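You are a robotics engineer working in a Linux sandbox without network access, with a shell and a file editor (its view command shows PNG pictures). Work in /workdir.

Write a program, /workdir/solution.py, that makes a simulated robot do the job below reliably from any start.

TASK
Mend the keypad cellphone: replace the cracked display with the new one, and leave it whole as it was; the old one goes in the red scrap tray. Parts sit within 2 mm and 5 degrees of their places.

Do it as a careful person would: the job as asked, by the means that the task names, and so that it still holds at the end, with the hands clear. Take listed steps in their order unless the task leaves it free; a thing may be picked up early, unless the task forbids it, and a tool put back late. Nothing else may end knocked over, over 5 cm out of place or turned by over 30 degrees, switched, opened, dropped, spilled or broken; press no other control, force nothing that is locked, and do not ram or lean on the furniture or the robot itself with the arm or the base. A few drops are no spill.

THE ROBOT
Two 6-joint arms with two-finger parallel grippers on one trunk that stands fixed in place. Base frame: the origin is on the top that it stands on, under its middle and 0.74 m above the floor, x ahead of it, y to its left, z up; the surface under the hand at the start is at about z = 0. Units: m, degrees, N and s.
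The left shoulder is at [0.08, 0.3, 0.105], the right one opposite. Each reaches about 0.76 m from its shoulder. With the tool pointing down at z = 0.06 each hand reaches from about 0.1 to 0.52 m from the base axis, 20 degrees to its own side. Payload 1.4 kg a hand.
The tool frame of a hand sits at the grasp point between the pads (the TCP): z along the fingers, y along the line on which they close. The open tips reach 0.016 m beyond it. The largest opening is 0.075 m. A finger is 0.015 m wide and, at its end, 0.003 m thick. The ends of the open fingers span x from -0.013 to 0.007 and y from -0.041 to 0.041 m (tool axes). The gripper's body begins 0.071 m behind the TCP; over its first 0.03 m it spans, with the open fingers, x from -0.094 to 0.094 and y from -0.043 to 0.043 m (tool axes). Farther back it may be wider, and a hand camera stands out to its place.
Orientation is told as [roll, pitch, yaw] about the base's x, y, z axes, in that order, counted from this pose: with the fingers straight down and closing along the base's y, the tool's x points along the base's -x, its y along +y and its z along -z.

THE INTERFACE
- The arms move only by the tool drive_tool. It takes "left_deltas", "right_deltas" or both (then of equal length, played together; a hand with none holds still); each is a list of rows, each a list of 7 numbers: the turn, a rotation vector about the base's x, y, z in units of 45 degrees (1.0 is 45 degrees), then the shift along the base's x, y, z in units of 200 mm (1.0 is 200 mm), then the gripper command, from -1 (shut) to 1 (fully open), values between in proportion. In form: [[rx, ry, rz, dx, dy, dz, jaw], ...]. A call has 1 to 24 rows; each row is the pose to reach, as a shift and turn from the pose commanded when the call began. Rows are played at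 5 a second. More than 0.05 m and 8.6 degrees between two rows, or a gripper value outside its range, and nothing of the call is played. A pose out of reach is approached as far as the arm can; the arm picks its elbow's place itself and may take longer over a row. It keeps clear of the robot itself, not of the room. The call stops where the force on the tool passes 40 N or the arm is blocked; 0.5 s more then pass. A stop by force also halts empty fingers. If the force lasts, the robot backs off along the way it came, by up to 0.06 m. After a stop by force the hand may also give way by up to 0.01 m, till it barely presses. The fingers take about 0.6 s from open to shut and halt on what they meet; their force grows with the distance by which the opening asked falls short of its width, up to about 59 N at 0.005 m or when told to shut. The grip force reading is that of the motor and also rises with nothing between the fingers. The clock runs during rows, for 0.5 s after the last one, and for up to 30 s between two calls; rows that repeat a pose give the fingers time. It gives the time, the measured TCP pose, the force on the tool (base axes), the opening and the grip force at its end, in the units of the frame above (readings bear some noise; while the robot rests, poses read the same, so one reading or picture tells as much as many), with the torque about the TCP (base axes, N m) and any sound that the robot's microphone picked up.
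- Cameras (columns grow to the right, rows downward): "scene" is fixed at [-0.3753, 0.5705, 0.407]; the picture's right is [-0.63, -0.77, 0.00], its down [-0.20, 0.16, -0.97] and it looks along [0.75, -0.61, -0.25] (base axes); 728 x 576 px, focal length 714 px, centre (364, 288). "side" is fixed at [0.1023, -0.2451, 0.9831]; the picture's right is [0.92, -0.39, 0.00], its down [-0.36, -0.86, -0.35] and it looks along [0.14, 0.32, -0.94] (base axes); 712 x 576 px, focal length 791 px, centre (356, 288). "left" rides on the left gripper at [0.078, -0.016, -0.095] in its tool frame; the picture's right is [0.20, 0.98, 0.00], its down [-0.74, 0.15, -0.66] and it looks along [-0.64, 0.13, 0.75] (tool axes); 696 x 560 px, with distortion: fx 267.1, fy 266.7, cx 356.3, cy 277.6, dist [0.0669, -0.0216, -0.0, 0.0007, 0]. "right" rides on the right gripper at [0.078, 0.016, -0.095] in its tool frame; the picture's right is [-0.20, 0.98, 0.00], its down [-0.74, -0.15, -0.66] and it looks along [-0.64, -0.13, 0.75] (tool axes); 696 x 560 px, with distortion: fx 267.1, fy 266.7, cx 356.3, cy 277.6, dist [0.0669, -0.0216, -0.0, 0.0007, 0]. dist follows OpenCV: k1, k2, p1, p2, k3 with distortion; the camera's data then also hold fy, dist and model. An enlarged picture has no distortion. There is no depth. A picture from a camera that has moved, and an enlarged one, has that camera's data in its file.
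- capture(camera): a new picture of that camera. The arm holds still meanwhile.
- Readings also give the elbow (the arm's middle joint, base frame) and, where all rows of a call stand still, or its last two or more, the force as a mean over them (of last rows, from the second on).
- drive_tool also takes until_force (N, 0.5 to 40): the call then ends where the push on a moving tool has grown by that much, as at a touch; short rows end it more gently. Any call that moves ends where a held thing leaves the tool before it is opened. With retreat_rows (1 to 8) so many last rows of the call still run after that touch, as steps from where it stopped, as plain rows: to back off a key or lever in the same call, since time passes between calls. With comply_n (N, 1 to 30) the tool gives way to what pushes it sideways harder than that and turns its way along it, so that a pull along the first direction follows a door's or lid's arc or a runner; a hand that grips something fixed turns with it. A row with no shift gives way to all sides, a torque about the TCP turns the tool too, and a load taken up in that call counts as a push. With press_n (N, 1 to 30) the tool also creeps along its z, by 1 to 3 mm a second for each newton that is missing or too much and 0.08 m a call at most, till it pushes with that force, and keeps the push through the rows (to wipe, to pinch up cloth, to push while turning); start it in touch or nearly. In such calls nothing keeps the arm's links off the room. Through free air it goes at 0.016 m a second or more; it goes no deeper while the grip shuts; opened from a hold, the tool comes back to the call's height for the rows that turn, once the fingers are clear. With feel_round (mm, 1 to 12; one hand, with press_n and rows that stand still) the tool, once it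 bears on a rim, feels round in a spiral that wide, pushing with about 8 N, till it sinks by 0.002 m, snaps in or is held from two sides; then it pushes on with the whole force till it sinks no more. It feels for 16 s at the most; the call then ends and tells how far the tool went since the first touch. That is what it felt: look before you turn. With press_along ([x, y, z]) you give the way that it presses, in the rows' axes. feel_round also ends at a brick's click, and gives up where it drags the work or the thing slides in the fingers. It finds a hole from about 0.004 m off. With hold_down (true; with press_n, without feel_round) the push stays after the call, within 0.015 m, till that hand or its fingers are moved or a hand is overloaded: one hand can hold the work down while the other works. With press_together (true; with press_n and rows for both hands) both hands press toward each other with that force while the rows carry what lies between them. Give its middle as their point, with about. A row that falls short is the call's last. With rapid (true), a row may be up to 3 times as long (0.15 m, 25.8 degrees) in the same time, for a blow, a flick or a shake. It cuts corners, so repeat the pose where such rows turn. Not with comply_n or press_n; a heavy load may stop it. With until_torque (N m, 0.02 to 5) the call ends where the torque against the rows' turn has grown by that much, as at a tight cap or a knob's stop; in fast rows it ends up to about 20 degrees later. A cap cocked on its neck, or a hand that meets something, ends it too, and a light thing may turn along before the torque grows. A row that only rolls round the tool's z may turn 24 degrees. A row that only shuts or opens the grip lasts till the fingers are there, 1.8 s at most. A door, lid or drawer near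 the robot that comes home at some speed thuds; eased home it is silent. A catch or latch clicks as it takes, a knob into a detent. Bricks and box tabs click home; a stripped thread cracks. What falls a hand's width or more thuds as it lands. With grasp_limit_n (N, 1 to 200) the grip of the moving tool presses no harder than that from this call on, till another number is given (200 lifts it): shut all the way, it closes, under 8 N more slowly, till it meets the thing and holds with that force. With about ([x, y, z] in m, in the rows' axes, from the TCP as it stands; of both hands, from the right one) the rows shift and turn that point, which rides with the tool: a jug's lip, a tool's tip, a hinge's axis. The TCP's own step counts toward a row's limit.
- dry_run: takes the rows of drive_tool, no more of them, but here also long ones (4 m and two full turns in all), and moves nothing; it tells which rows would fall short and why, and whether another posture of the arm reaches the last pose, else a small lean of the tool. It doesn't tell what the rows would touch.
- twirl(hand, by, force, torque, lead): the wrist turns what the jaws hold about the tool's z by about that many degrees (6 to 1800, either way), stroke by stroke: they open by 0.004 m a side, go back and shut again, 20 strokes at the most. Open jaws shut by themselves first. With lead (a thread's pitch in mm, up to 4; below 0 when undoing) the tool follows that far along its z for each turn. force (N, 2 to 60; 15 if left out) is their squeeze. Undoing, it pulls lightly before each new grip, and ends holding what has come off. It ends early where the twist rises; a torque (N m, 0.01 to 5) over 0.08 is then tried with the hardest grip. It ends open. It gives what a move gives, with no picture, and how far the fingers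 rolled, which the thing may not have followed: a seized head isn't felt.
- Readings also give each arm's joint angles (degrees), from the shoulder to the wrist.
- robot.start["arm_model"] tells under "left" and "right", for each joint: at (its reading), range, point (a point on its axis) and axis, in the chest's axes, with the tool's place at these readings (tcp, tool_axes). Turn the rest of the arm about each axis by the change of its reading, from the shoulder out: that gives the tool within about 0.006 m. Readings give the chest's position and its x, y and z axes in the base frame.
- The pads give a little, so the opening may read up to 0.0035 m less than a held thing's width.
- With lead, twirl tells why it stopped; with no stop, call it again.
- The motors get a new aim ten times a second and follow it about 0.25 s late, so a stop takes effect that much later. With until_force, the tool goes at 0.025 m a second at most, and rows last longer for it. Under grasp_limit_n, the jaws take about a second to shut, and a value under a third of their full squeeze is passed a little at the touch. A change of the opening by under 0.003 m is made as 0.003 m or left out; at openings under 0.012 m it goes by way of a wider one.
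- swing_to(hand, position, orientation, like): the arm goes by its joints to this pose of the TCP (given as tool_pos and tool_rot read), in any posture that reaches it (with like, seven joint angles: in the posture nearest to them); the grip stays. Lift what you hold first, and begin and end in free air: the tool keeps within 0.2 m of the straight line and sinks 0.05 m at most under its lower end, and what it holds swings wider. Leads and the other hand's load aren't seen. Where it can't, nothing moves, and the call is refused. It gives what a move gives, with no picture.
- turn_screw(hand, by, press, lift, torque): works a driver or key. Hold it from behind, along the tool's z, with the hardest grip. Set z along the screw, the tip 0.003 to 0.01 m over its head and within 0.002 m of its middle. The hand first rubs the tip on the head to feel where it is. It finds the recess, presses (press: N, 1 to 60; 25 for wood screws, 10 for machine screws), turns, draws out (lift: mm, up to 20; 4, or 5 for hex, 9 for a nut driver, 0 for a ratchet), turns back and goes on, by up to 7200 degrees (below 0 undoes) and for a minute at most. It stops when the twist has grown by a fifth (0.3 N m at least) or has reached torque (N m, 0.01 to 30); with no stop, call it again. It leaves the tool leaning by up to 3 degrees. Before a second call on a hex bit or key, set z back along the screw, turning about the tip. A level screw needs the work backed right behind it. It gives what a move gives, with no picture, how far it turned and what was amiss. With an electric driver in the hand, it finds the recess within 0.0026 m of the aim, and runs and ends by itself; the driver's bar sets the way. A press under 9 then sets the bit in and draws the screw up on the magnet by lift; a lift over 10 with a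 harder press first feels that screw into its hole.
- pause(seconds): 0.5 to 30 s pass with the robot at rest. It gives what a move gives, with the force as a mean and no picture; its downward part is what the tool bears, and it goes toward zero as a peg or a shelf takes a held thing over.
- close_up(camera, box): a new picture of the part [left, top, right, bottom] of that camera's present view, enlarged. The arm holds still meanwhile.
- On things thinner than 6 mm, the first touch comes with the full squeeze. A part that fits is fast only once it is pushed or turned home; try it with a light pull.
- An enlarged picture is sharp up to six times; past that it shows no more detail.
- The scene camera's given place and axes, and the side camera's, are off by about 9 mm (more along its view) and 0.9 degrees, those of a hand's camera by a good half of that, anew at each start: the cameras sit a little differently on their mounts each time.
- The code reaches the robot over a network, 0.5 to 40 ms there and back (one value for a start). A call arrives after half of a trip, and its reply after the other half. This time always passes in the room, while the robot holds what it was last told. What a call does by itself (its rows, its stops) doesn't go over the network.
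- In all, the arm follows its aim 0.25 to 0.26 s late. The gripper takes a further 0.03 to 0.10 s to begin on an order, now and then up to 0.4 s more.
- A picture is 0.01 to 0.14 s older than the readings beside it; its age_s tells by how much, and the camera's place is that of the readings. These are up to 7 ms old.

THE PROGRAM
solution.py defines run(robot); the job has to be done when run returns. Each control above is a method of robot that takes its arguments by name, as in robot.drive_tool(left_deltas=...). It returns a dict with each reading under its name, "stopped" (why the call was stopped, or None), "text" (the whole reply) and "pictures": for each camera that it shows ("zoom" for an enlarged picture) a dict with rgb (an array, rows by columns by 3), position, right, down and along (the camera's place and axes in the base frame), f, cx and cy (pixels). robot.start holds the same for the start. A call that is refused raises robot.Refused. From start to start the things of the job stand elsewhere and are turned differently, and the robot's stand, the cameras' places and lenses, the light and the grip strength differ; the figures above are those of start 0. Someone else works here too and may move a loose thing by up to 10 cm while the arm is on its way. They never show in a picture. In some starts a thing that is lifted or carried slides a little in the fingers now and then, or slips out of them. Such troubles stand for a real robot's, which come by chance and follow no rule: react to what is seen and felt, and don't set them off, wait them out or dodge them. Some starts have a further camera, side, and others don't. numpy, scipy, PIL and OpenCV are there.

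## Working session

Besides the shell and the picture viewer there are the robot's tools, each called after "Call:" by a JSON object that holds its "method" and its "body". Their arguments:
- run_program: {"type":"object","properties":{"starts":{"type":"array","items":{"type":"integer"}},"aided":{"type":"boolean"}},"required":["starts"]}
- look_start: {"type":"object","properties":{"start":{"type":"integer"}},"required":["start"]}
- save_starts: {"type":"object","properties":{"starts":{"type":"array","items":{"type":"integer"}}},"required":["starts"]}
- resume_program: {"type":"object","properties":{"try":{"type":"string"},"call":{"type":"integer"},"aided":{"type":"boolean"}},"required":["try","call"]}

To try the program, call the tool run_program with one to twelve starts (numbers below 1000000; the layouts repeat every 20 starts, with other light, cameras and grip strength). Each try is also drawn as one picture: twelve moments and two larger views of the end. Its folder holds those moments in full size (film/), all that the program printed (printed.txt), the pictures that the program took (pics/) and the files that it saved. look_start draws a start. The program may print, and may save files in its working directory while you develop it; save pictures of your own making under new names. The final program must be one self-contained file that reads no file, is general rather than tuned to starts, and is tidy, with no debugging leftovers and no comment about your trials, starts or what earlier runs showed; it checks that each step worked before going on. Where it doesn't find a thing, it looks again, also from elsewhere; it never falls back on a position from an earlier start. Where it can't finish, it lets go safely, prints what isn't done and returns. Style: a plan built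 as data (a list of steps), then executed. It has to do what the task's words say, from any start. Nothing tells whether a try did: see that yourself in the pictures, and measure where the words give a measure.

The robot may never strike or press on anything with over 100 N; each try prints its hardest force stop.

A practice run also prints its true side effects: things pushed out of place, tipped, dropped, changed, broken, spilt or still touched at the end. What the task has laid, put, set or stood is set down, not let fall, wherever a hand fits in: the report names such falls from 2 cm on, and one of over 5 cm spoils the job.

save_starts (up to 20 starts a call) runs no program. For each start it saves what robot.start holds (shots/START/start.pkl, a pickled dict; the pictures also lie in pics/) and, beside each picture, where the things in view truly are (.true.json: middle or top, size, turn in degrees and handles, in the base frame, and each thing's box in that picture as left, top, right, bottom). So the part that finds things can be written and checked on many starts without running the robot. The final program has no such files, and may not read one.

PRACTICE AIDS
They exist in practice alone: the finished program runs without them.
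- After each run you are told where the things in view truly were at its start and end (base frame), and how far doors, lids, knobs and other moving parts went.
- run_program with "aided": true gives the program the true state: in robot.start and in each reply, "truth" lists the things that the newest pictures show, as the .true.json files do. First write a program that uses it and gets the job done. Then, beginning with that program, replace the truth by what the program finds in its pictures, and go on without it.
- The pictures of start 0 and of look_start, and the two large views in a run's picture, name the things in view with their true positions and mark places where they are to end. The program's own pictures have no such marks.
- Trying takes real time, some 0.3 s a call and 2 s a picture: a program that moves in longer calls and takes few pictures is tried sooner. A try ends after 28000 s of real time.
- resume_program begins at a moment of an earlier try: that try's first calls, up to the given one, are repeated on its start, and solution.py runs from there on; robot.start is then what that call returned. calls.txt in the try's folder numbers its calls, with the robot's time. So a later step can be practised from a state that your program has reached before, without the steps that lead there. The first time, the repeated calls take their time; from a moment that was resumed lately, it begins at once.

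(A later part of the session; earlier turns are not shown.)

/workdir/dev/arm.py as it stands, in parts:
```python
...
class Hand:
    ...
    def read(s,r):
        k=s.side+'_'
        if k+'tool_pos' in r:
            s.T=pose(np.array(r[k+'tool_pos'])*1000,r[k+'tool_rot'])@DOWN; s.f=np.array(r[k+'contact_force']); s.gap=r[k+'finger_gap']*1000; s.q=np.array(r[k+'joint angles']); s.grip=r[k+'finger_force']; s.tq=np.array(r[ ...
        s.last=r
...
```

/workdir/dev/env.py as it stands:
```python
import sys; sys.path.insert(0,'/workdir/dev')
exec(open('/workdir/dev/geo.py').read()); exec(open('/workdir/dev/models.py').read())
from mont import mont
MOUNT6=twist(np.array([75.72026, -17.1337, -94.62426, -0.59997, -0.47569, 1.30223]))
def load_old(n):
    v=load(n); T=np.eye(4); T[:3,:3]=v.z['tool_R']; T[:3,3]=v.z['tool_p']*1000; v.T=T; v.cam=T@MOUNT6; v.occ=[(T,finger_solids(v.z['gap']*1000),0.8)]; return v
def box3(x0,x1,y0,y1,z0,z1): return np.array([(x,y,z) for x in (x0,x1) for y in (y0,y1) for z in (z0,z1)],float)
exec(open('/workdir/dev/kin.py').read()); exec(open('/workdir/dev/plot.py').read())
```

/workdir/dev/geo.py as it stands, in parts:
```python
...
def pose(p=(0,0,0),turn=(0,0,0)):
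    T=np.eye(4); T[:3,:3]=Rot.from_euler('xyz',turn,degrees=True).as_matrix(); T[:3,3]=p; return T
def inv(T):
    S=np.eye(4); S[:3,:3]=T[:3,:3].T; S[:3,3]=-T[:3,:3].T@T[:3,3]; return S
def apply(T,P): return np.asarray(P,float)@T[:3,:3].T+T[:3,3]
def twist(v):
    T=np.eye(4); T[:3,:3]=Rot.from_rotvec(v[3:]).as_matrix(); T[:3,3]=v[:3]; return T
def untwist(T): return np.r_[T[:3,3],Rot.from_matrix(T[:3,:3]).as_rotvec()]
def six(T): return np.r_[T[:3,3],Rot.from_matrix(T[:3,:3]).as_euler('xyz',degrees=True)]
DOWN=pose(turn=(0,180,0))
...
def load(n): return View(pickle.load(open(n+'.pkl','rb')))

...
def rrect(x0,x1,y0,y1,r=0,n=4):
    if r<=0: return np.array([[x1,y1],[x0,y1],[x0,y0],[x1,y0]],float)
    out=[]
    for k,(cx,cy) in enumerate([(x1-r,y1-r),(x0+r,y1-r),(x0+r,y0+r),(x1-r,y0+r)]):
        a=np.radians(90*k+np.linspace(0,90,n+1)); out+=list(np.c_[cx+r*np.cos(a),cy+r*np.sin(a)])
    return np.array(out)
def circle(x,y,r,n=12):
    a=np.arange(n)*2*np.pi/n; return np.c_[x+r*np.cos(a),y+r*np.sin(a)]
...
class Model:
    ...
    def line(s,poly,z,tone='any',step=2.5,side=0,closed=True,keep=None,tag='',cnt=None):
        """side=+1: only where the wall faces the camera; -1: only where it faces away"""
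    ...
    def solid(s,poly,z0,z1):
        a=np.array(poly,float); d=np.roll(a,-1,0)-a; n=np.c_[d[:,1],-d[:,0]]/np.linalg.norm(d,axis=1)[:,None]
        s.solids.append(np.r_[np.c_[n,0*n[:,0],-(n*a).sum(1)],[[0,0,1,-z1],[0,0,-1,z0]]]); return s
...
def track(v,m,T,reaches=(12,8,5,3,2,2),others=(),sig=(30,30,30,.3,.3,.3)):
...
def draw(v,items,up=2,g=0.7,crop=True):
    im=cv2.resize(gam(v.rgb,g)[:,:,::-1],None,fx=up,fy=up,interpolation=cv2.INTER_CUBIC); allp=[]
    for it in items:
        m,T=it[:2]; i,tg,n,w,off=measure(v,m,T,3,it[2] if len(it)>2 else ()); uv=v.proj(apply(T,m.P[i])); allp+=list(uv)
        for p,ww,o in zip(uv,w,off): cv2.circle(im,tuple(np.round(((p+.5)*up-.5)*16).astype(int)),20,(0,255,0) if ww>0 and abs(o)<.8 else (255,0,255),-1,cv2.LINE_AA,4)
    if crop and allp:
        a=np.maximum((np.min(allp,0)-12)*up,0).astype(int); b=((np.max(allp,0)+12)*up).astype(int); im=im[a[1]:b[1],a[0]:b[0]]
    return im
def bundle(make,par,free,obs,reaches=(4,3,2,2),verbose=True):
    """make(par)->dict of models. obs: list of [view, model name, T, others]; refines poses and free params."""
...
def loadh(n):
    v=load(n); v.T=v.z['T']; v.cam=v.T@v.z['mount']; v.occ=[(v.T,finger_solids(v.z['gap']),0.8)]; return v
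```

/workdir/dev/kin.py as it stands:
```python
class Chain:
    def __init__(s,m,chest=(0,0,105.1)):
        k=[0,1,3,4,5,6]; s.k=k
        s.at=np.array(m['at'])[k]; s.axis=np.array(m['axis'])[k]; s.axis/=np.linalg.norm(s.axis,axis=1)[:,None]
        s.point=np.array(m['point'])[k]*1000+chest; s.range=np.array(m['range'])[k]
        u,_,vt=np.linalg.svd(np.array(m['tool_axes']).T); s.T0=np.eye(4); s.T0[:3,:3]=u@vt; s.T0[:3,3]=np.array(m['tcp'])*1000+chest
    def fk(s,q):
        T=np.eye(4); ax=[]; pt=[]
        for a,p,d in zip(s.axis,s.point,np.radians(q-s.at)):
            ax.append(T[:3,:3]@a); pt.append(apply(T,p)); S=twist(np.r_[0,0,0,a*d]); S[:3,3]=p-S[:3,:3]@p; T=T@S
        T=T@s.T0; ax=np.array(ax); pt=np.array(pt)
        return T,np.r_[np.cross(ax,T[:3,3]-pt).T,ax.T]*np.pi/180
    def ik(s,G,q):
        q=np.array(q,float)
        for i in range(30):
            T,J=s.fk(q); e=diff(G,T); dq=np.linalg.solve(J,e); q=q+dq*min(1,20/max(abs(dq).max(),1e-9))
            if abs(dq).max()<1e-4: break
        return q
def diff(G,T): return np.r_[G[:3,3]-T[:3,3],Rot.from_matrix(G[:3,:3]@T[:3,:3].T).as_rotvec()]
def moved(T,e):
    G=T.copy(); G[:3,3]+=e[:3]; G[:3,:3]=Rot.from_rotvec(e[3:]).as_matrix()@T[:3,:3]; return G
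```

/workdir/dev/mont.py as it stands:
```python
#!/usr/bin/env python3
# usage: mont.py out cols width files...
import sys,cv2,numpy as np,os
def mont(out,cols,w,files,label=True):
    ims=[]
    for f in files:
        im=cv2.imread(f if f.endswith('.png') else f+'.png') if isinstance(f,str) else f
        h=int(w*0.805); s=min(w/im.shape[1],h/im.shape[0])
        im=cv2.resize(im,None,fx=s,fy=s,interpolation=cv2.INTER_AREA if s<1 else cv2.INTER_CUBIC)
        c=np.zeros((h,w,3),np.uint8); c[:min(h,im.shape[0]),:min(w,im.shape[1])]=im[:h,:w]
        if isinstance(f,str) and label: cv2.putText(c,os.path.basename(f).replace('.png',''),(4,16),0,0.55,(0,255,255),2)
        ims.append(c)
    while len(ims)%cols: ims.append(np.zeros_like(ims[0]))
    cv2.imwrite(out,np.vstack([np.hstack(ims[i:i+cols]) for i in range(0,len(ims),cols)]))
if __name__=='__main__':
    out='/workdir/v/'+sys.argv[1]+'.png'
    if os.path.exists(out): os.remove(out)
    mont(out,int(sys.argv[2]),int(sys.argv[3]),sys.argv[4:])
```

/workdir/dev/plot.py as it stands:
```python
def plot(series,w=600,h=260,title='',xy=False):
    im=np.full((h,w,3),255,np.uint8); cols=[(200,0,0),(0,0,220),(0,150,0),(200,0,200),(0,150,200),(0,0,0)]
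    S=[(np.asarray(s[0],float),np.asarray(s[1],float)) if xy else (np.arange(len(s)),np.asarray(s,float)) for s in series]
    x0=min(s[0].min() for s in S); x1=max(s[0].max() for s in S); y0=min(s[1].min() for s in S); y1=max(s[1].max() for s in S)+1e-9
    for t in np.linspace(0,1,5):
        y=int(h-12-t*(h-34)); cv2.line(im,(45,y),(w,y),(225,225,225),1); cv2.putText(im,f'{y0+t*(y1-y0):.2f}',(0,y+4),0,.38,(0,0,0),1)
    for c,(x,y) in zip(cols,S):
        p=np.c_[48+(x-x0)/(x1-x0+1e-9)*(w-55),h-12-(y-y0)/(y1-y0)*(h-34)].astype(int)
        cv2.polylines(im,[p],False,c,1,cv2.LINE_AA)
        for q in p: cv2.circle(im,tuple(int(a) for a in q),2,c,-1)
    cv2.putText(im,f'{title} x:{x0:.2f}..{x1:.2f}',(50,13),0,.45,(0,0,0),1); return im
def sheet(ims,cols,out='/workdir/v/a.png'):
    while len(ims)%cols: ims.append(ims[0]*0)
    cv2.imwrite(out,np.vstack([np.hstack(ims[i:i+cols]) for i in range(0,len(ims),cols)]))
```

View /workdir/v/a.png

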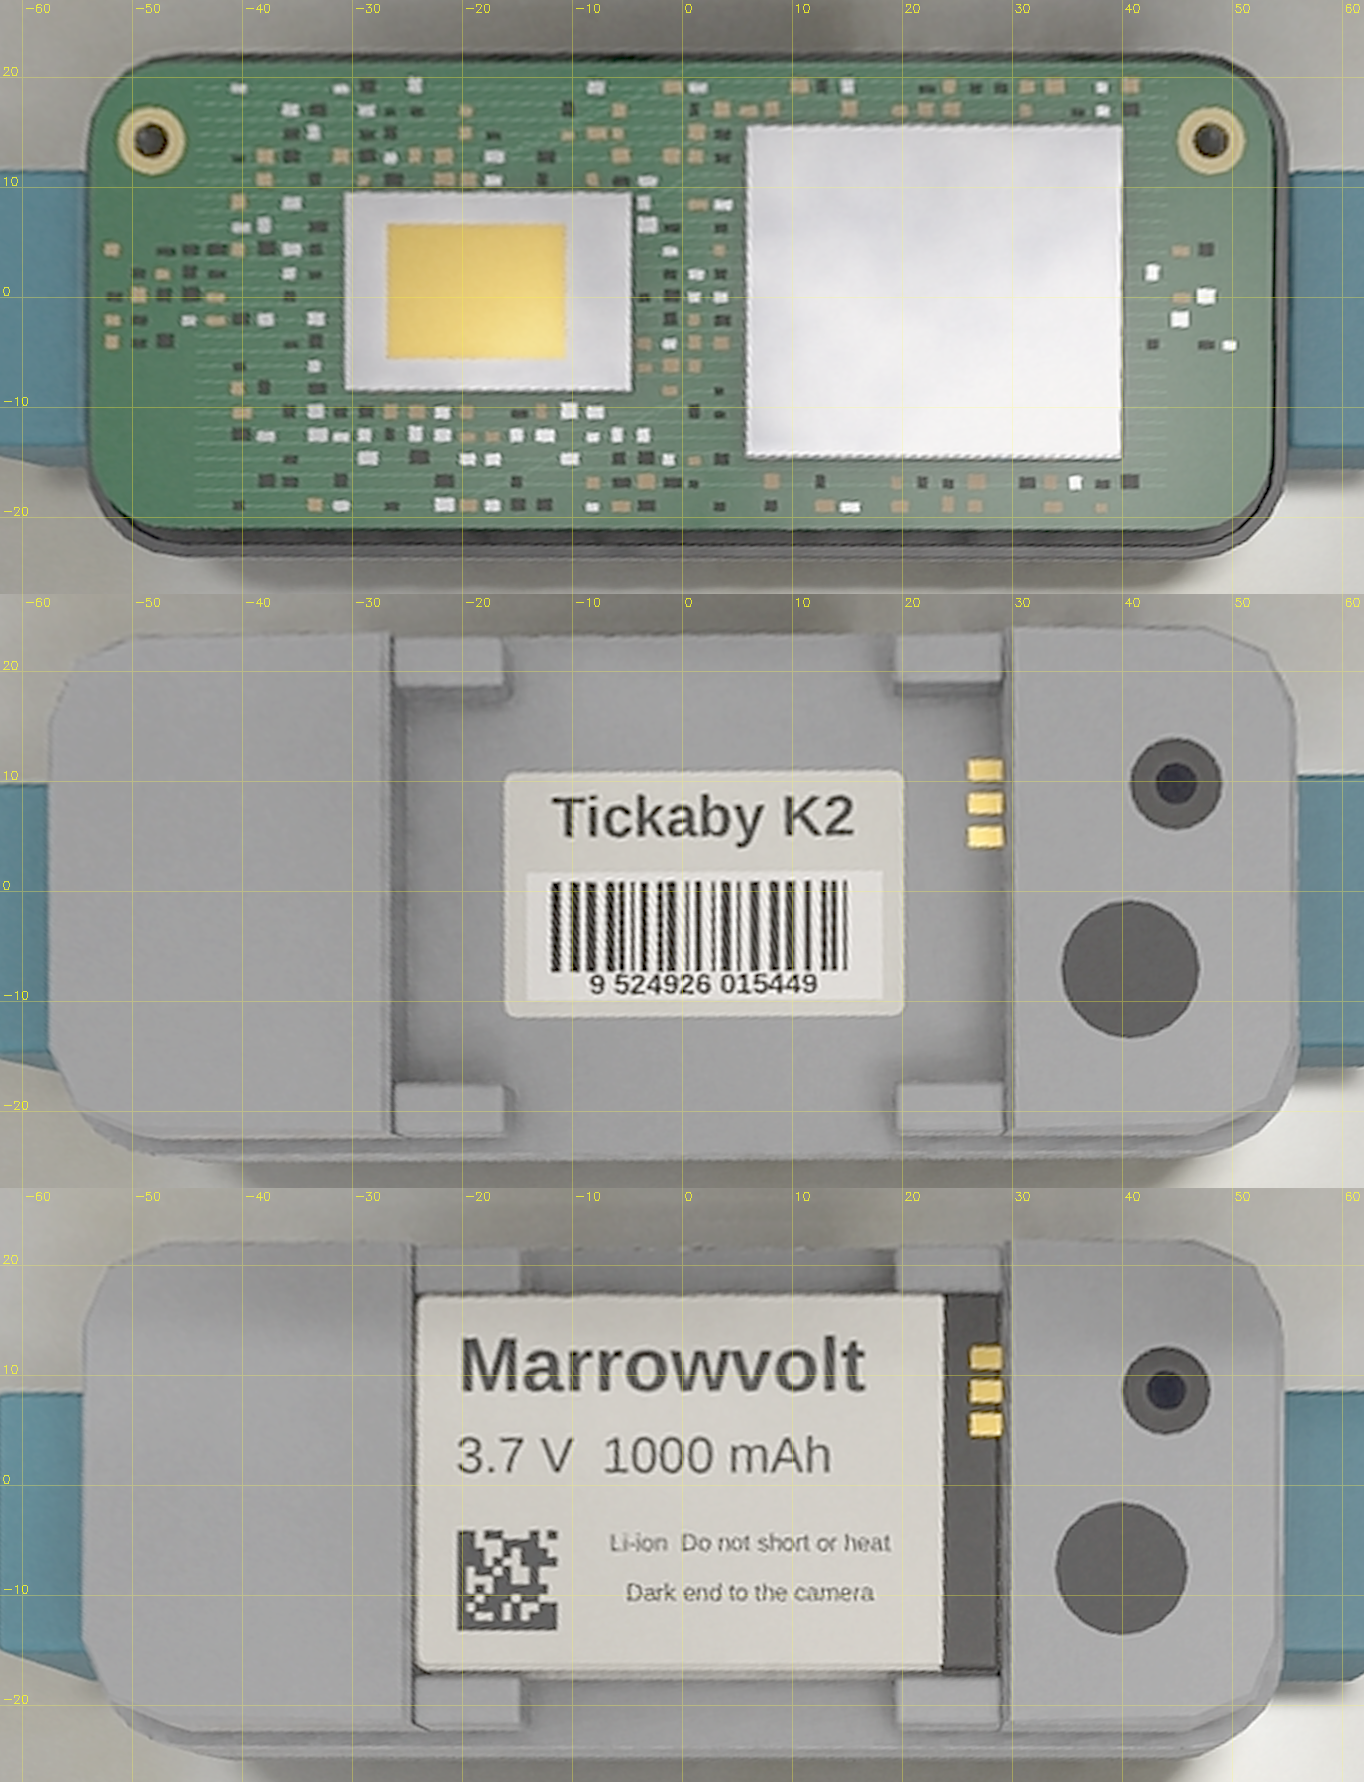

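```bash
cd /workdir; cat > dev/t7.py <<'EOF'
exec(open('/workdir/dev/env.py').read())
def rr(p,k,r=0,n=4): return rrect(p[k+'0'],p[k+'1'],-p[k+'y'],p[k+'y'],r,n)
PAR=dict(px=94.2,py=43.9,pz=5.7,bx=86.85,by=36.4,br=4,bz=7,jx=70,jy=13,jz=23.5,jb=6.3,
 k0=-50,k1=-8,ky=18,kz=24,dx=-45.3,dp=8,dq=11.5,dr=1.3,sx=56,sy=23.5,sz=24.2,sb=22.2,
 d0=-4,d1=40,dy=17.5,dz=27.2,o1=6,oy=11,y0=-2.5,y1=0.6,yy=9,
 gx=53.5,gy=21,gz=28.4,h0=6,h1=40,hy=15,hz=29.8,i0=-30.5,i1=-4.5,iy=9,iz=29.8,u0=-26.8,u1=-10.6,uy=6,rx=48,ry=14,rr=3,
 l0=-16,l1=20,ly=11,lz=31.3,c0=26,c1=29,cz=31.6,ax=44.2,ay=8.2,ar=4,ex=40.2,ey=-7.8,er=6,az=36.8,tx=54.5,ty=22,tz=36.7,wx=56,wy=23.5,wz=31.2,wb=24.6,
 b0=-24,b1=24,b2=29,bY=17,bZ=36.8,q0=-20.3,q1=-11.3,q2=-13.3,q3=-4.3,
 vx=56.5,vy=24,vb=31.5,vz=37.9,vlx=44.1,vly=8.1,vlr=4.8,vlz=38.7,vls=3.6)
def holder(p):
    m=Model().line(rrect(-p['px'],p['px'],-p['py'],p['py']),p['pz'],'any',side=-1,step=4)
    for sx in (1,-1):
        for sy in (1,-1): m.line(circle(sx*p['bx'],sy*p['by'],p['br'],8),p['bz'],'any')
    for j,keep in ((rrect(-p['jx'],-56,-p['jy'],p['jy']),(0,1,2)),(rrect(56,p['jx'],-p['jy'],p['jy']),(0,2,3))):
        m.line(j,p['jz'],'blue',keep=keep,side=-1,step=1.5).line(j,p['jb'],'blue',keep=keep,side=1,step=1.5).solid(j,6.3,23.4)
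    return m.solid(rrect(74,100,-11,11),6,21).solid(rrect(-50,50,-18,18),6,22)
def shell(p,inside=True):
    o=rrect(-p['sx'],p['sx'],-p['sy'],p['sy'],9)
    m=Model().line(o,p['sz'],'dark',side=-1).line(o,p['sb'],'dark',side=1).solid(rrect(-55.8,55.8,-23.3,23.3,9),22.4,23.2)
    if inside:
        m.line(rr(p,'k',3),p['kz'],'light',keep=(4,9,14,19),step=1.5)
        for i in range(5):
            for j in (-1,0,1):
                if i or not j: m.line(circle(p['dx']+i*p['dp'],j*p['dq'],p['dr'],6),p['kz'],'light')
        for x in (48,-48):
            for y in (14,-14): m.solid(circle(x,y,3.5),23,28)
    return m
def display(p):
    z=p['dz']; o=rr(p,'d')
    return Model().line(o,z,'light',side=-1,step=1.5).line(rrect(p['d0'],p['o1'],-p['oy'],p['oy']),z,'yellow',keep=(0,2,3),step=1.2).line(rr(p,'y'),z,'light',step=1.2).solid(rrect(-4,40,-17.5,17.5),23.2,27)
def board(p):
    o=rrect(-p['gx'],p['gx'],-p['gy'],p['gy'],7.5)
    m=Model().line(o,p['gz'],'green',side=-1).solid(rrect(-53.5,53.5,-21,21,7.5),27.2,28.1)
    m.line(rr(p,'h'),p['hz'],'light',side=-1,step=1.5).line(rr(p,'i'),p['iz'],'light',side=-1,step=1.5).line(rr(p,'u'),p['iz'],'yellow',step=1.5)
    return m.line(circle(p['rx'],p['ry'],p['rr']),p['gz'],'red').line(circle(-p['rx'],p['ry'],p['rr']),p['gz'],'red')
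def chassis(p,bay=True):
    m=Model().line(circle(p['ax'],p['ay'],p['ar'],16),p['az'],'dark').line(circle(p['ex'],p['ey'],p['er'],24),p['az'],'dark')
    if bay:
        m.line(rr(p,'l',1),p['lz'],'light',keep=(4,9,14,19),step=1.5)
        for y in (5,8,11): m.line(rrect(p['c0'],p['c1'],y-.9,y+.9),p['cz'],'yellow',step=1.5)
    o=rrect(-p['wx'],p['wx'],-p['wy'],p['wy'],9); t=rrect(-p['tx'],p['tx'],-p['ty'],p['ty'],7.5,2)
    m.line(o,p['wz'],'any',side=-1).line(o,p['wb'],'light',side=1).solid(rrect(-56,56,-23.5,23.5,9),24.8,31)
    m.line([t[0],t[1],t[2],(29.7,p['ty'])],p['tz'],'any',side=-1,closed=False).line([(-24.5,p['ty']),*t[3:9],(-24.5,-p['ty'])],p['tz'],'any',side=-1,closed=False).line([(29.7,-p['ty']),*t[9:],t[0]],p['tz'],'any',side=-1,closed=False)
    t=rrect(-54.5,54.5,-22,22,7.5,2)
    m.solid([(-24.5,22),*t[3:9],(-24.5,-22)],31,36.6).solid([t[0],t[1],t[2],(29.5,22),(29.5,-22),*t[9:]],31,36.6)
    for s in (17.4,-22):
        for x in (-24.5,19): m.solid(rrect(x,x+10,s,s+4.6),31,36.5)
    return m
def battery(p):
    z=p['bZ']; m=Model().line(rrect(p['b0'],p['b1'],-p['bY'],p['bY']),z,'light',side=-1,keep=(0,1,2),step=1.5).line(rrect(p['b0'],p['b1'],-p['bY'],p['bY']),z,'light',keep=(3,),step=1.5)
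    m.line(rrect(p['q0'],p['q1'],p['q2'],p['q3']),z,'dark',keep=(1,2),step=1)
    for y in (5,8,11): m.line(rrect(p['c0'],p['c1'],y-.9,y+.9),z,'yellow',step=1.5)
    return m.solid(rrect(-24,29,-17,17),31.3,36.6)
def cover(p):
    o=rrect(-p['vx'],p['vx'],-p['vy'],p['vy'],9.5)
    m=Model().line(o,p['vb'],'red',side=1).line(o,p['vz'],'red',side=-1).solid(rrect(-56.5,56.5,-24,24,9.5),31.5,37.9)
    return m.line(circle(p['vlx'],p['vly'],p['vlr']),p['vlz'],'blue')
def blind(m): b=Model(); b.solids=m.solids; return b
def make(p):
    h=holder(p); s=shell(p,False)
    return dict(e=h+shell(p)+display(p),d=h+s+board(p),c=h+s+chassis(p),b=h+s+chassis(p,False)+battery(p),v=h+s+blind(chassis(p,False))+cover(p))
if __name__=='__main__':
    M=make(PAR); obs=[]
    guess=[pose((355.05,142.47,-1.43),(2.35,-3.65,-90.8)),pose((355.7,144.87,1.5),(2.9,-3.6,-90.9)),pose((356,144.5,2.2),(3,-3,-91.1)),pose((359.2,151,-2.2),(4.,-2.2,-90.7)),pose((357.6,148.1,2),(4,-2.5,-90.8)),pose((358.8,153.3,3.1),(2.8,-1.9,-90.6))]
    for pre,R in (('e','008'),('d','007'),('c','007'),('b','006')):
        for k in range(6):
            v=loadh(f'runs/{R}_start6/{pre}{k}')
            H,q=track(v,M[pre],guess[k],(16,12,8,5,3,2,2),v.occ,sig=(5,5,5,.02,.02,.02)); print(pre,k,six(H),round(q['frac'],2),round(q['rms'],2),six(v.T@inv(DOWN))); obs.append([v,pre,H,v.occ])
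    fixed='dz d0 d1 oy vx vy vb vz vlx vly vlr vlz vls b2'.split()
    par=PAR
    for it in range(2): par=bundle(make,par,[k for k in PAR if k not in fixed],obs,reaches=(3,2))
    for o in obs: print(o[1],six(o[2]@pose((0,0,25))))
    pickle.dump((par,[(o[0].z,o[1],o[2]) for o in obs]),open('v/obs7.pkl','wb'))
    M=make(par); mont('v/a.png',4,480,[draw(obs[i][0],[(M[obs[i][1]],obs[i][2],obs[i][3])]) for i in (1,7,13,19,3,9,15,21)])
EOF
time python3 dev/t7.py
```

```text
e 0 [355.18 143.04  -0.16   2.75  -3.28 -90.81] 0.88 0.34 [349.5 108.6  80.2   2.7  -3.2 -91.8]
e 1 [355.85 145.88   2.57   3.21  -3.39 -90.88] 0.86 0.33 [350.4 151.1  68.5   2.1  -2.9 -89.9]
e 2 [356.01 144.72   2.48   3.31  -3.09 -91.07] 0.83 0.29 [ 373.4  137.9   80.6    3.9   -1.9 -120.7]
e 3 [359.57 151.03  -2.02   4.36  -2.36 -90.6 ] 0.86 0.39 [396.9 147.5  77.3  -2.8  -3.1  -2.2]
e 4 [356.83 147.97   2.84   3.97  -2.7  -91.  ] 0.77 0.39 [336.  151.   67.4  -2.7  -2.   -1. ]
e 5 [359.35 153.18   3.56   4.14  -1.86 -90.65] 0.87 0.36 [371.3 172.3  74.2  -3.9   1.   59.2]
d 0 [354.46 143.05   0.04   2.93  -2.95 -90.73] 0.73 0.45 [351.3 110.7  80.3   2.4  -2.9 -91.2]
d 1 [355.75 145.2    1.88   2.74  -3.43 -90.73] 0.68 0.46 [348.7 151.4  67.7   1.9  -2.7 -89.8]
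d 2 [356.33 144.85   2.49   3.32  -2.9  -91.12] 0.77 0.4 [ 373.3  136.8   80.1    4.    -1.9 -121. ]
d 3 [359.48 150.75  -1.91   4.39  -2.16 -90.7 ] 0.67 0.41 [396.3 148.2  78.2  -2.9  -3.2  -2.1]
d 4 [357.5  147.93   1.87   3.7   -2.26 -90.71] 0.69 0.38 [335.6 149.3  68.8  -2.8  -1.9  -0.8]
d 5 [358.83 153.34   2.55   3.6   -1.34 -90.75] 0.68 0.42 [371.7 173.4  73.5  -3.8   1.1  58.9]
c 0 [354.71 143.13  -1.1    2.33  -3.04 -90.89] 0.85 0.45 [352.  109.3  79.4   2.8  -3.1 -91.7]
c 1 [355.81 145.17   1.51   2.57  -3.34 -90.82] 0.77 0.44 [348.1 150.7  67.6   1.5  -2.8 -89.9]
c 2 [356.5  144.94   2.28   3.2   -2.88 -91.09] 0.78 0.44 [ 374.1  138.4   82.     4.3   -1.7 -121. ]
c 3 [358.69 150.71  -2.09   4.11  -1.94 -90.77] 0.72 0.47 [396.7 148.7  77.5  -3.1  -3.3  -2. ]
c 4 [357.59 147.97   2.09   4.41  -2.11 -90.56] 0.74 0.44 [335.3 149.   67.   -2.9  -1.9  -0.5]
c 5 [358.77 153.66   2.73   3.45  -1.41 -90.64] 0.71 0.44 [371.6 174.   75.4  -3.9   0.8  58.7]
b 0 [355.65 142.67   0.2    2.74  -3.11 -90.91] 0.82 0.4 [349.7 121.2  87.5   2.4  -3.2 -91.7]
b 1 [356.31 145.97   1.56   2.71  -3.28 -90.74] 0.76 0.4 [352.  149.4  68.4   2.2  -2.8 -90.2]
b 2 [359.19 140.76   1.36   2.15  -3.68 -90.78] 0.49 0.41 [351.2 168.   73.    2.8 -25.2 -92. ]
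b 3 [359.39 151.17  -1.63   4.31  -2.09 -90.64] 0.77 0.39 [387.3 146.8  83.5  -3.2  -3.4  -2. ]
b 4 [358.54 152.02   1.46   4.04  -2.53 -90.56] 0.83 0.38 [341.6 150.7  69.1 -21.2  -2.5 -20.1]
b 5 [359.29 154.66   1.98   3.48  -1.32 -90.52] 0.74 0.48 [372.4 172.9  80.6  -4.9   1.8  58. ]
px=93.41±0.05 py=43.61±0.02 pz=6.36±0.06 bx=85.97±0.05 by=36.02±0.02 br=4.12±0.01 bz=7.36±0.05 jx=69.84±0.03 jy=12.86±0.01 jz=23.19±0.04 jb=6.92±0.06 k0=-49.90±0.03 k1=-7.96±0.02 ky=17.99±0.01 kz=24.19±0.02 dx=-45.46±0.03 dp=8.00±0.01 dq=11.50±0.01 dr=1.36±0.01 sx=56.06±0.02 sy=23.50±0.01 sz=24.36±0.03 sb=22.08±0.07 dy=17.51±0.01 o1=5.97±0.01 y0=-2.51±0.02 y1=0.59±0.02 yy=9.05±0.02 gx=53.82±0.03 gy=21.39±0.01 gz=27.93±0.04 h0=6.09±0.09 h1=39.95±0.12 hy=14.91±0.09 hz=29.94±0.21 i0=-29.97±0.03 i1=-4.28±0.03 iy=8.85±0.02 iz=29.90±0.05 u0=-26.01±0.03 u1=-10.17±0.02 uy=5.94±0.01 rx=48.01±0.03 ry=14.05±0.02 rr=3.19±0.01 l0=-15.57±0.02 l1=20.49±0.02 ly=11.04±0.01 lz=31.49±0.04 c0=26.07±0.02 c1=29.46±0.02 cz=31.28±0.06 ax=43.94±0.02 ay=8.00±0.01 ar=3.99±0.00 ex=39.92±0.02 ey=-7.98±0.01 er=5.98±0.01 az=37.06±0.04 tx=54.30±0.03 ty=21.82±0.02 tz=36.47±0.04 wx=55.95±0.03 wy=23.42±0.01 wz=31.46±0.05 wb=24.38±0.06 b0=-23.61±0.03 b1=23.93±0.02 bY=16.87±0.01 bZ=36.75±0.05 q0=-20.01±0.02 q1=-11.30±1.33 q2=-13.44±0.02 q3=-4.30±1.33 | med 0.12469167055335215
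px=93.19±0.05 py=43.57±0.02 pz=6.71±0.06 bx=85.86±0.04 by=35.96±0.02 br=4.08±0.01 bz=7.35±0.05 jx=69.75±0.03 jy=12.81±0.01 jz=23.35±0.04 jb=6.83±0.06 k0=-49.88±0.03 k1=-7.95±0.02 ky=17.99±0.01 kz=24.21±0.02 dx=-45.44±0.03 dp=8.00±0.01 dq=11.50±0.01 dr=1.36±0.01 sx=56.05±0.02 sy=23.48±0.01 sz=24.41±0.03 sb=22.12±0.07 dy=17.50±0.01 o1=5.97±0.01 y0=-2.50±0.02 y1=0.59±0.02 yy=9.05±0.02 gx=53.82±0.03 gy=21.35±0.01 gz=27.98±0.04 h0=6.13±0.09 h1=39.93±0.11 hy=14.90±0.09 hz=30.04±0.21 i0=-29.92±0.03 i1=-4.25±0.03 iy=8.85±0.02 iz=29.97±0.05 u0=-25.97±0.03 u1=-10.13±0.02 uy=5.93±0.01 rx=47.96±0.03 ry=14.03±0.02 rr=3.18±0.01 l0=-15.55±0.02 l1=20.49±0.02 ly=11.03±0.01 lz=31.53±0.04 c0=26.03±0.02 c1=29.45±0.02 cz=31.32±0.06 ax=43.92±0.02 ay=8.00±0.01 ar=3.99±0.00 ex=39.90±0.02 ey=-7.96±0.01 er=5.97±0.01 az=37.08±0.04 tx=54.26±0.03 ty=21.79±0.02 tz=36.51±0.04 wx=55.90±0.03 wy=23.39±0.01 wz=31.43±0.05 wb=24.42±0.06 b0=-23.57±0.03 b1=23.91±0.02 bY=16.84±0.01 bZ=36.82±0.04 q0=-19.98±0.02 q1=-11.30±1.33 q2=-13.42±0.02 q3=-4.30±1.33 | med 0.12070340073017782
e [354.03 144.46  24.75   2.36  -3.6  -90.83]
e [354.48 147.37  27.46   2.79  -3.3  -90.87]
e [354.65 146.16  27.48   3.56  -3.11 -91.05]
e [357.58 152.01  23.17   4.01  -2.35 -90.59]
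e [355.22 149.15  27.78   3.27  -2.61 -90.89]
e [357.57 154.02  28.42   3.93  -1.84 -90.65]
d [353.3  144.45  24.74   2.31  -3.47 -90.83]
d [354.46 147.51  27.38   2.76  -3.26 -90.8 ]
d [354.97 146.41  27.42   3.52  -3.06 -91.03]
d [357.42 151.77  23.62   3.8   -2.21 -90.55]
d [355.08 149.12  27.72   3.25  -2.63 -90.86]
d [357.3  154.04  28.26   3.66  -1.73 -90.68]
c [353.62 145.08  24.71   2.48  -3.24 -90.87]
c [354.64 147.13  26.72   2.55  -3.78 -90.86]
c [355.25 146.5   27.39   3.41  -3.28 -90.84]
c [356.75 151.77  23.53   3.89  -2.25 -90.74]
c [355.03 149.16  27.72   3.61  -2.57 -90.83]
c [357.18 154.19  28.68   3.89  -1.77 -90.63]
b [354.41 144.21  25.58   2.59  -3.23 -90.88]
b [355.15 147.81  26.95   2.88  -3.42 -90.86]
b [358.22 143.13  26.91   2.12  -2.86 -90.89]
b [357.28 152.13  24.19   3.8   -2.2  -90.65]
b [356.56 153.3   26.83   3.9   -2.42 -90.55]
b [357.72 154.99  28.28   3.98  -1.67 -90.56]
real	0m23.253s
user	0m25.306s
sys	0m0.660s
```

View /workdir/v/a.png

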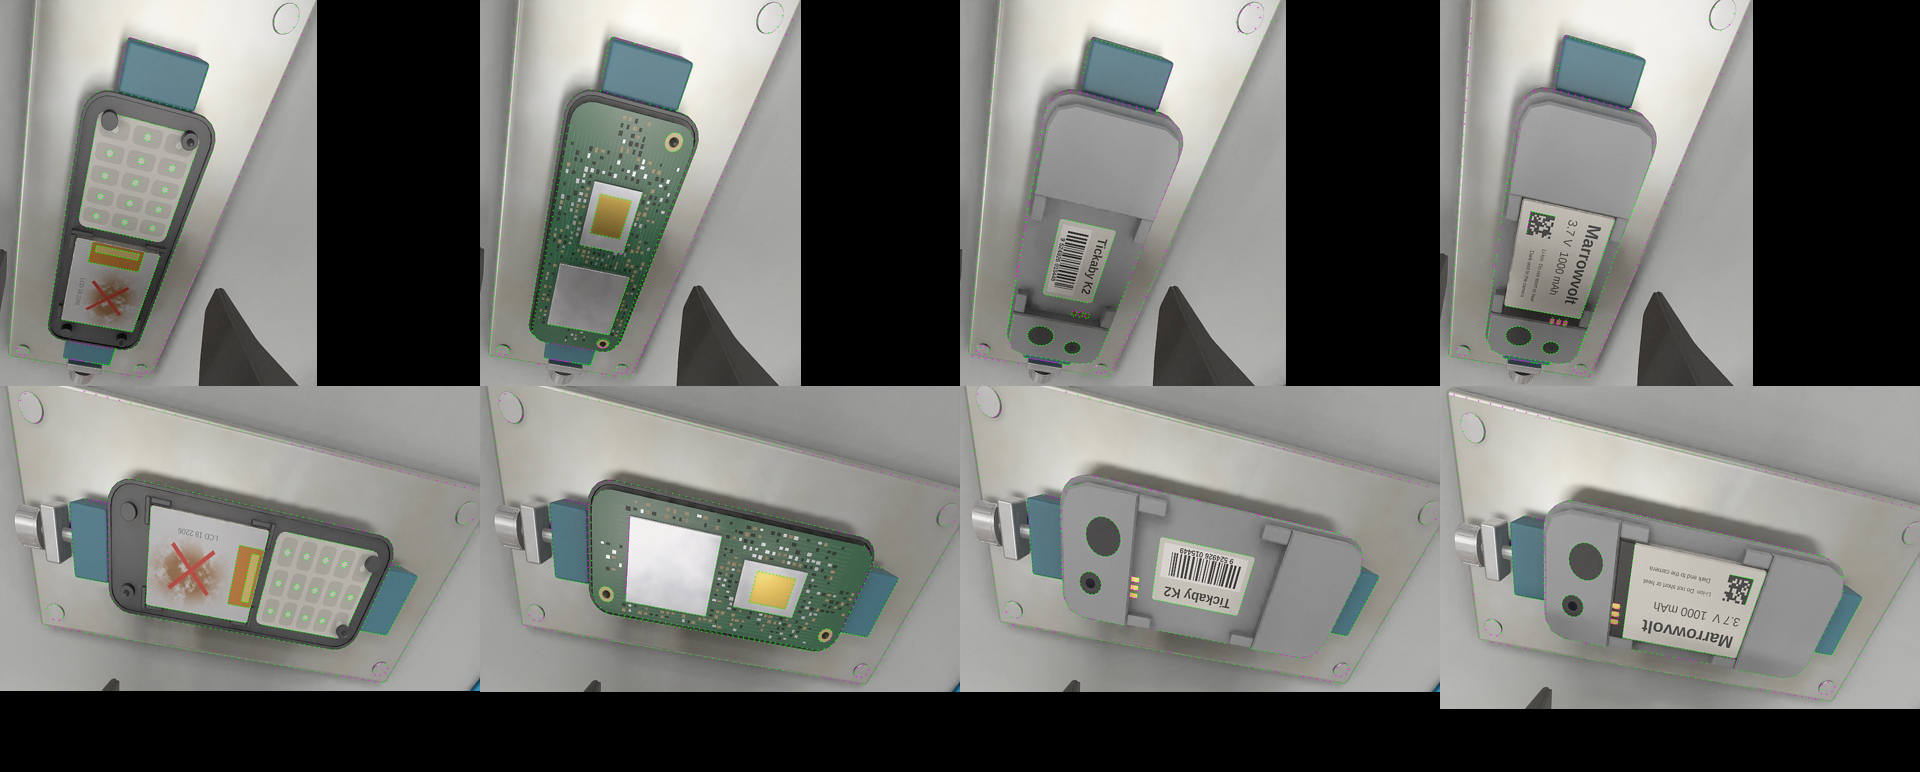

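```bash
cd /workdir; cat > dev/t8.py <<'EOF'
exec(open('/workdir/dev/env.py').read())
from scipy.optimize import least_squares
st=pickle.load(open('shots/6/start.pkl','rb')); C=Chain(st['arm_model']['left'])
par,obs=pickle.load(open('v/obs7.pkl','rb'))
c=pose((0,0,25))
D=[]
for z,pre,H in obs:
    T=z['T']; q=C.ik(T,z['q'][C.k]); D.append((T,q,inv(T@MOUNT6)@H@c,pre))
def torque(q):
    # lever arms of gravity about each joint for point masses at the elbow, wrist and hand
    T=np.eye(4); ax=[];pt=[]
    for a,p,d in zip(C.axis,C.point,np.radians(q-C.at)):
        ax.append(T[:3,:3]@a); pt.append(apply(T,p)); S=twist(np.r_[0,0,0,a*d]); S[:3,3]=p-S[:3,:3]@p; T=T@S
    T=T@C.T0; hand=apply(T,(10,0,-110)); g=np.array([0,0,-1.])
    ms=[(2,pt[2],0.8),(3,pt[3],0.8),(6,hand,1.2)]
    return np.array([sum(m*np.cross(p-pt[j],g)@ax[j] for k,p,m in ms if k>j) for j in range(6)])/1000*9.81
def true(T,q,x):
    return C.fk(q+x[:6]+x[6:12]*torque(q))[0]@inv(C.fk(q)[0])@T@twist(x[12:18]*[1,1,1,.01745,.01745,.01745])
for name,sig in (('rigid',[1e-4]*12+[1e-4]*6),('offsets',[3]*6+[1e-4]*6+[1e-4]*6),('offsets+mount',[3]*6+[1e-4]*6+[2,2,2,1,1,1]),('all',[3]*6+[.3,.3,.5,2,2,2]+[2,2,2,1,1,1])):
    sig=np.array(sig)
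    def res(x):
        H=pose(x[18:21],(0,0,x[21]) if name!='rigid' else x[[22,23,21]])@c
        return np.concatenate([untwist(inv(H)@true(T,q,x)@MOUNT6@O)*[1,1,1,57.3,57.3,57.3]/.3 for T,q,O,_ in D]+[x[:18]/sig,[x[20]/.3]])
    s=least_squares(res,np.r_[np.zeros(18),355,160,0,-90,0,0]); r=s.fun[:6*len(D)].reshape(-1,6)*.3
    print(name,r.std(0),'\n ',s.x[:6],s.x[6:12],s.x[12:18],s.x[18:])
print(r); print([torque(d[1]) for d in D[:6]])
EOF
time python3 dev/t8.py
```

```text
rigid [3.6  1.44 1.71 0.61 0.63 0.12] 
  [-0.  0.  0.  0.  0.  0.] [ 0.  0.  0. -0. -0. -0.] [ 0. -0.  0.  0.  0. -0.] [357.15 147.78   1.49 -90.78   3.26  -2.74]
offsets [1.65 0.5  1.06 0.48 0.24 0.13] 
  [0.   0.12 0.7  3.32 0.95 1.  ] [ 0.  0.  0.  0. -0. -0.] [ 0.  0. -0. -0.  0. -0.] [338.41 160.97  -0.19 -89.68   0.     0.  ]
offsets+mount [1.27 0.53 1.11 0.48 0.19 0.12] 
  [0.01 0.45 1.95 1.64 0.81 0.73] [ 0.  0.  0.  0. -0. -0.] [ 0.2  -0.32 -7.55 -0.18  0.33 -0.02] [338.77 160.7    0.05 -89.94   0.     0.  ]
all [1.06 0.39 1.01 0.5  0.32 0.28] 
  [ 0.   -3.51  4.03  2.35  0.69  0.78] [ 0.    0.34 -0.36  3.1   3.66 -4.82] [ 6.17  0.09 -1.86 -0.18  2.58 -0.11] [335.05 162.29   0.03 -89.81   0.     0.  ]
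[[ 0.02  0.19 -0.13 -0.29 -0.22 -0.19]
 [-0.33  0.05  0.73  0.03 -0.33 -0.21]
 [ 0.07 -0.31  0.66  1.06 -0.29 -0.45]
 [-0.09  0.61 -1.09 -0.28  0.16  0.33]
 [ 1.05 -0.32  0.66 -0.4  -0.14  0.02]
 [-0.09  0.43  0.6   0.18 -0.36  0.33]
 [ 0.31 -0.54 -0.13 -0.35 -0.12 -0.19]
 [-0.44  0.17  0.64  0.04 -0.29 -0.14]
 [-0.24  0.02  0.61  1.02 -0.23 -0.45]
 [ 0.14  0.38 -0.69 -0.49  0.29  0.36]
 [ 0.95 -0.49  0.64 -0.41 -0.14  0.05]
 [ 0.    0.22  0.49 -0.1  -0.25  0.28]
 [-0.43 -0.29 -0.11 -0.2   0.13 -0.24]
 [-0.1   0.41  0.   -0.16 -0.81 -0.16]
 [-0.36  0.13  0.49  0.9  -0.46 -0.25]
 [ 0.2  -0.34 -0.74 -0.42  0.23  0.19]
 [ 0.94 -0.48  0.62 -0.06 -0.07  0.08]
 [-0.16 -0.    0.92  0.13 -0.3   0.35]
 [ 0.53  0.12  0.05 -0.07  0.02 -0.25]
 [-0.81  0.72  0.31  0.12 -0.43 -0.2 ]
 [ 3.51 -0.93 -4.09 -1.27  0.47 -0.28]
 [-0.85 -0.1  -0.5  -0.41  0.31  0.28]
 [-2.8   0.27 -0.36 -0.22  0.67  0.29]
 [-1.04  0.09  0.45  0.16 -0.16  0.44]]
[array([ 0.  ,  6.96,  4.63, -0.27, -0.5 ,  0.03]), array([ 0.  ,  6.45,  4.59, -0.26, -0.52,  0.02]), array([ 0.  ,  6.81,  4.96,  0.07, -0.61,  0.04]), array([ 0.  ,  7.82,  4.44, -0.5 ,  0.23, -0.03]), array([ 0.  ,  6.37,  4.35, -0.51,  0.27, -0.03]), array([ 0.  ,  6.51,  4.77, -0.09,  0.63, -0.04])]
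real	0m30.371s
user	0m30.457s
sys	0m0.080s
```

```bash
cd /workdir; cat > dev/t9.py <<'EOF'
exec(open('/workdir/dev/t8.py').read().split('def true')[0])
Ht=pose((355,160,-0.3),(0,0,-90))@c
np.set_printoptions(precision=2,suppress=True,linewidth=220)
for T,q,O,pre in sorted(D,key=lambda d:round(d[1][5]/8)):
    Tt=Ht@inv(O)@inv(MOUNT6); print(pre,q.round(0),'dq',C.ik(Tt,q)-q,'tq',torque(q)[1:5],'base',diff(Tt,T)*[1,1,1,57.3,57.3,57.3],'tool',six(inv(T)@Tt))
EOF
python3 dev/t9.py
```

```text
e [ 34.  15.  98.  63.  88. -87.] dq [-1.55  3.91 -4.02  4.8   0.7  -0.62] tq [ 6.81  4.96  0.07 -0.61] base [ 3.73 11.31 -4.57  3.15  3.53  0.95] tool [11.78 -2.85  3.99  4.6   1.02 -1.  ]
d [ 34.  15.  98.  63.  88. -87.] dq [-1.5   3.8  -3.9   4.73  0.67 -0.58] tq [ 6.81  4.97  0.08 -0.61] base [ 3.36 11.12 -4.52  3.09  3.49  0.94] tool [11.41 -3.13  3.93  4.54  0.97 -0.99]
c [ 34.  14.  98.  63.  89. -87.] dq [-1.3   3.79 -3.85  4.72  0.91 -0.59] tq [ 6.78  4.98  0.09 -0.62] base [ 3.05 10.66 -4.45  3.31  3.38  0.74] tool [10.84 -3.18  3.91  4.57  1.19 -0.74]
b [ 20.   5. 111.  53.  67. -70.] dq [-1.29  1.22 -1.65  3.67  1.94 -0.84] tq [ 5.52  4.94  0.11 -0.28] base [-1.86 14.43 -0.79  2.88  2.1   0.84] tool [13.33 -2.09 -5.51  1.59  2.9  -1.51]
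e [ 39.  19.  92.  65.  89. -53.] dq [-1.25  3.   -3.09  4.16  1.39 -0.54] tq [ 6.96  4.63 -0.27 -0.5 ] base [ 3.68 12.07 -2.3   3.62  2.33  0.75] tool [12.29  3.22  1.77  2.38  3.6  -0.65]
e [ 33.  15. 100.  62.  89. -57.] dq [-1.06  3.28 -3.2   4.04  1.32 -0.3 ] tq [ 6.45  4.59 -0.26 -0.52] base [ 2.47 10.2  -2.47  3.32  2.76  0.79] tool [10.3   2.42  2.04  2.69  3.38 -0.73]
d [ 38.  19.  92.  65.  89. -53.] dq [-1.35  3.01 -3.14  4.08  1.34 -0.63] tq [ 7.01  4.62 -0.29 -0.5 ] base [ 4.35 12.22 -2.17  3.49  2.29  0.76] tool [12.4   4.02  1.72  2.3   3.49 -0.67]
d [ 33.  15. 101.  62.  89. -57.] dq [-1.06  3.23 -3.15  4.    1.28 -0.36] tq [ 6.43  4.58 -0.27 -0.52] base [ 2.44 10.11 -2.3   3.28  2.74  0.72] tool [10.19  2.42  1.9   2.67  3.33 -0.66]
c [ 39.  19.  92.  65.  89. -53.] dq [-1.43  3.01 -3.22  4.15  1.04 -0.67] tq [ 7.01  4.63 -0.27 -0.5 ] base [ 4.2  11.87 -2.12  3.26  2.45  0.8 ] tool [12.08  3.77  1.66  2.48  3.24 -0.71]
c [ 33.  15. 100.  62.  88. -57.] dq [-0.76  3.26 -3.26  4.17  1.84 -0.01] tq [ 6.45  4.57 -0.27 -0.51] base [ 2.14 10.06 -1.63  3.8   2.52  0.77] tool [10.13  2.13  1.19  2.45  3.84 -0.71]
b [ 37.  17.  93.  66.  89. -54.] dq [-1.47  2.97 -3.04  4.08  1.08 -0.69] tq [ 6.79  4.65 -0.27 -0.5 ] base [ 3.68 12.26 -2.14  3.25  2.56  0.81] tool [12.47  3.25  1.59  2.59  3.23 -0.75]
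b [ 33.  15. 100.  62.  89. -57.] dq [-0.91  3.34 -3.37  4.28  1.35 -0.17] tq [ 6.5   4.6  -0.26 -0.52] base [ 1.91  9.67 -2.12  3.44  2.85  0.77] tool [ 9.77  1.81  1.72  2.8   3.48 -0.69]
b [17. 19. 98. 62. 69. -3.] dq [-0.34  3.85 -4.42  4.95  1.18  0.16] tq [ 6.58  4.23 -0.6   0.21] base [ 1.36  4.78 -1.36  2.44  3.89  0.47] tool [ 0.42  5.1  -0.54 -1.05  4.01 -2.06]
e [21. 28. 80. 68. 88. 19.] dq [-0.6   4.4  -5.77  5.95  0.77 -0.12] tq [ 7.82  4.44 -0.5   0.23] base [ 1.14  6.18 -1.56  2.37  4.    0.51] tool [-0.82  6.29  1.31 -2.26  4.05 -0.67]
d [21. 27. 81. 68. 88. 19.] dq [-0.66  4.11 -5.29  5.52  0.72 -0.21] tq [ 7.79  4.44 -0.49  0.23] base [ 1.13  6.51 -1.79  2.23  3.79  0.48] tool [-0.79  6.63  1.5  -2.13  3.83 -0.63]
c [21. 27. 81. 68. 88. 19.] dq [-0.72  4.35 -5.65  5.74  0.75 -0.08] tq [ 7.78  4.44 -0.49  0.23] base [ 1.84  6.63 -1.81  2.27  3.88  0.66] tool [-1.51  6.78  1.53 -2.2   3.91 -0.82]
b [22. 25. 83. 68. 88. 20.] dq [-0.65  4.18 -5.26  5.43  0.67 -0.1 ] tq [ 7.55  4.45 -0.48  0.24] base [ 1.63  5.93 -1.84  2.22  3.79  0.57] tool [-1.31  6.08  1.59 -2.15  3.82 -0.74]
e [24. 16. 99. 62. 88. 23.] dq [-1.01  3.39 -3.54  4.18  1.1  -0.21] tq [ 6.37  4.35 -0.51  0.27] base [ 2.05  8.75 -2.01  2.64  3.25  0.81] tool [-1.82  8.87  1.66 -2.63  3.24 -0.95]
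d [24. 16. 99. 62. 88. 24.] dq [-1.01  3.43 -3.59  4.19  1.11 -0.24] tq [ 6.38  4.35 -0.51  0.28] base [ 2.28  8.7  -2.03  2.66  3.23  0.78] tool [-2.09  8.82  1.67 -2.66  3.2  -0.93]
c [24. 16. 99. 62. 88. 24.] dq [-1.12  3.75 -3.98  4.57  0.91 -0.39] tq [ 6.38  4.35 -0.5   0.28] base [ 2.48  8.79 -1.92  2.6   3.59  0.75] tool [-2.34  8.9   1.55 -2.62  3.55 -0.93]
e [ 14.  14. 101.  62.  88.  73.] dq [-0.37  3.69 -3.84  4.39  0.87  0.2 ] tq [ 6.51  4.77 -0.09  0.63] base [ 0.37  4.65 -4.18  1.86  3.92  0.58] tool [-4.25  2.34  3.96 -4.31  0.33 -0.7 ]
d [ 14.  14. 101.  62.  88.  73.] dq [-0.4   3.41 -3.53  4.07  0.84  0.2 ] tq [ 6.53  4.76 -0.1   0.63] base [ 0.36  4.76 -3.99  1.75  3.65  0.63] tool [-4.34  2.4   3.75 -4.02  0.31 -0.74]
c [ 14.  14. 101.  62.  88.  73.] dq [-0.38  3.76 -3.85  4.28  0.83  0.16] tq [ 6.51  4.77 -0.1   0.63] base [ 0.78  4.52 -4.46  1.79  3.88  0.57] tool [-4.32  1.98  4.27 -4.24  0.41 -0.67]
b [ 13.  14. 100.  62.  87.  72.] dq [-0.28  3.82 -3.98  4.4   0.74  0.2 ] tq [ 6.48  4.78 -0.09  0.64] base [ 0.73  3.63 -4.21  1.69  3.97  0.51] tool [-3.59  1.65  3.97 -4.24  0.59 -0.72]
```

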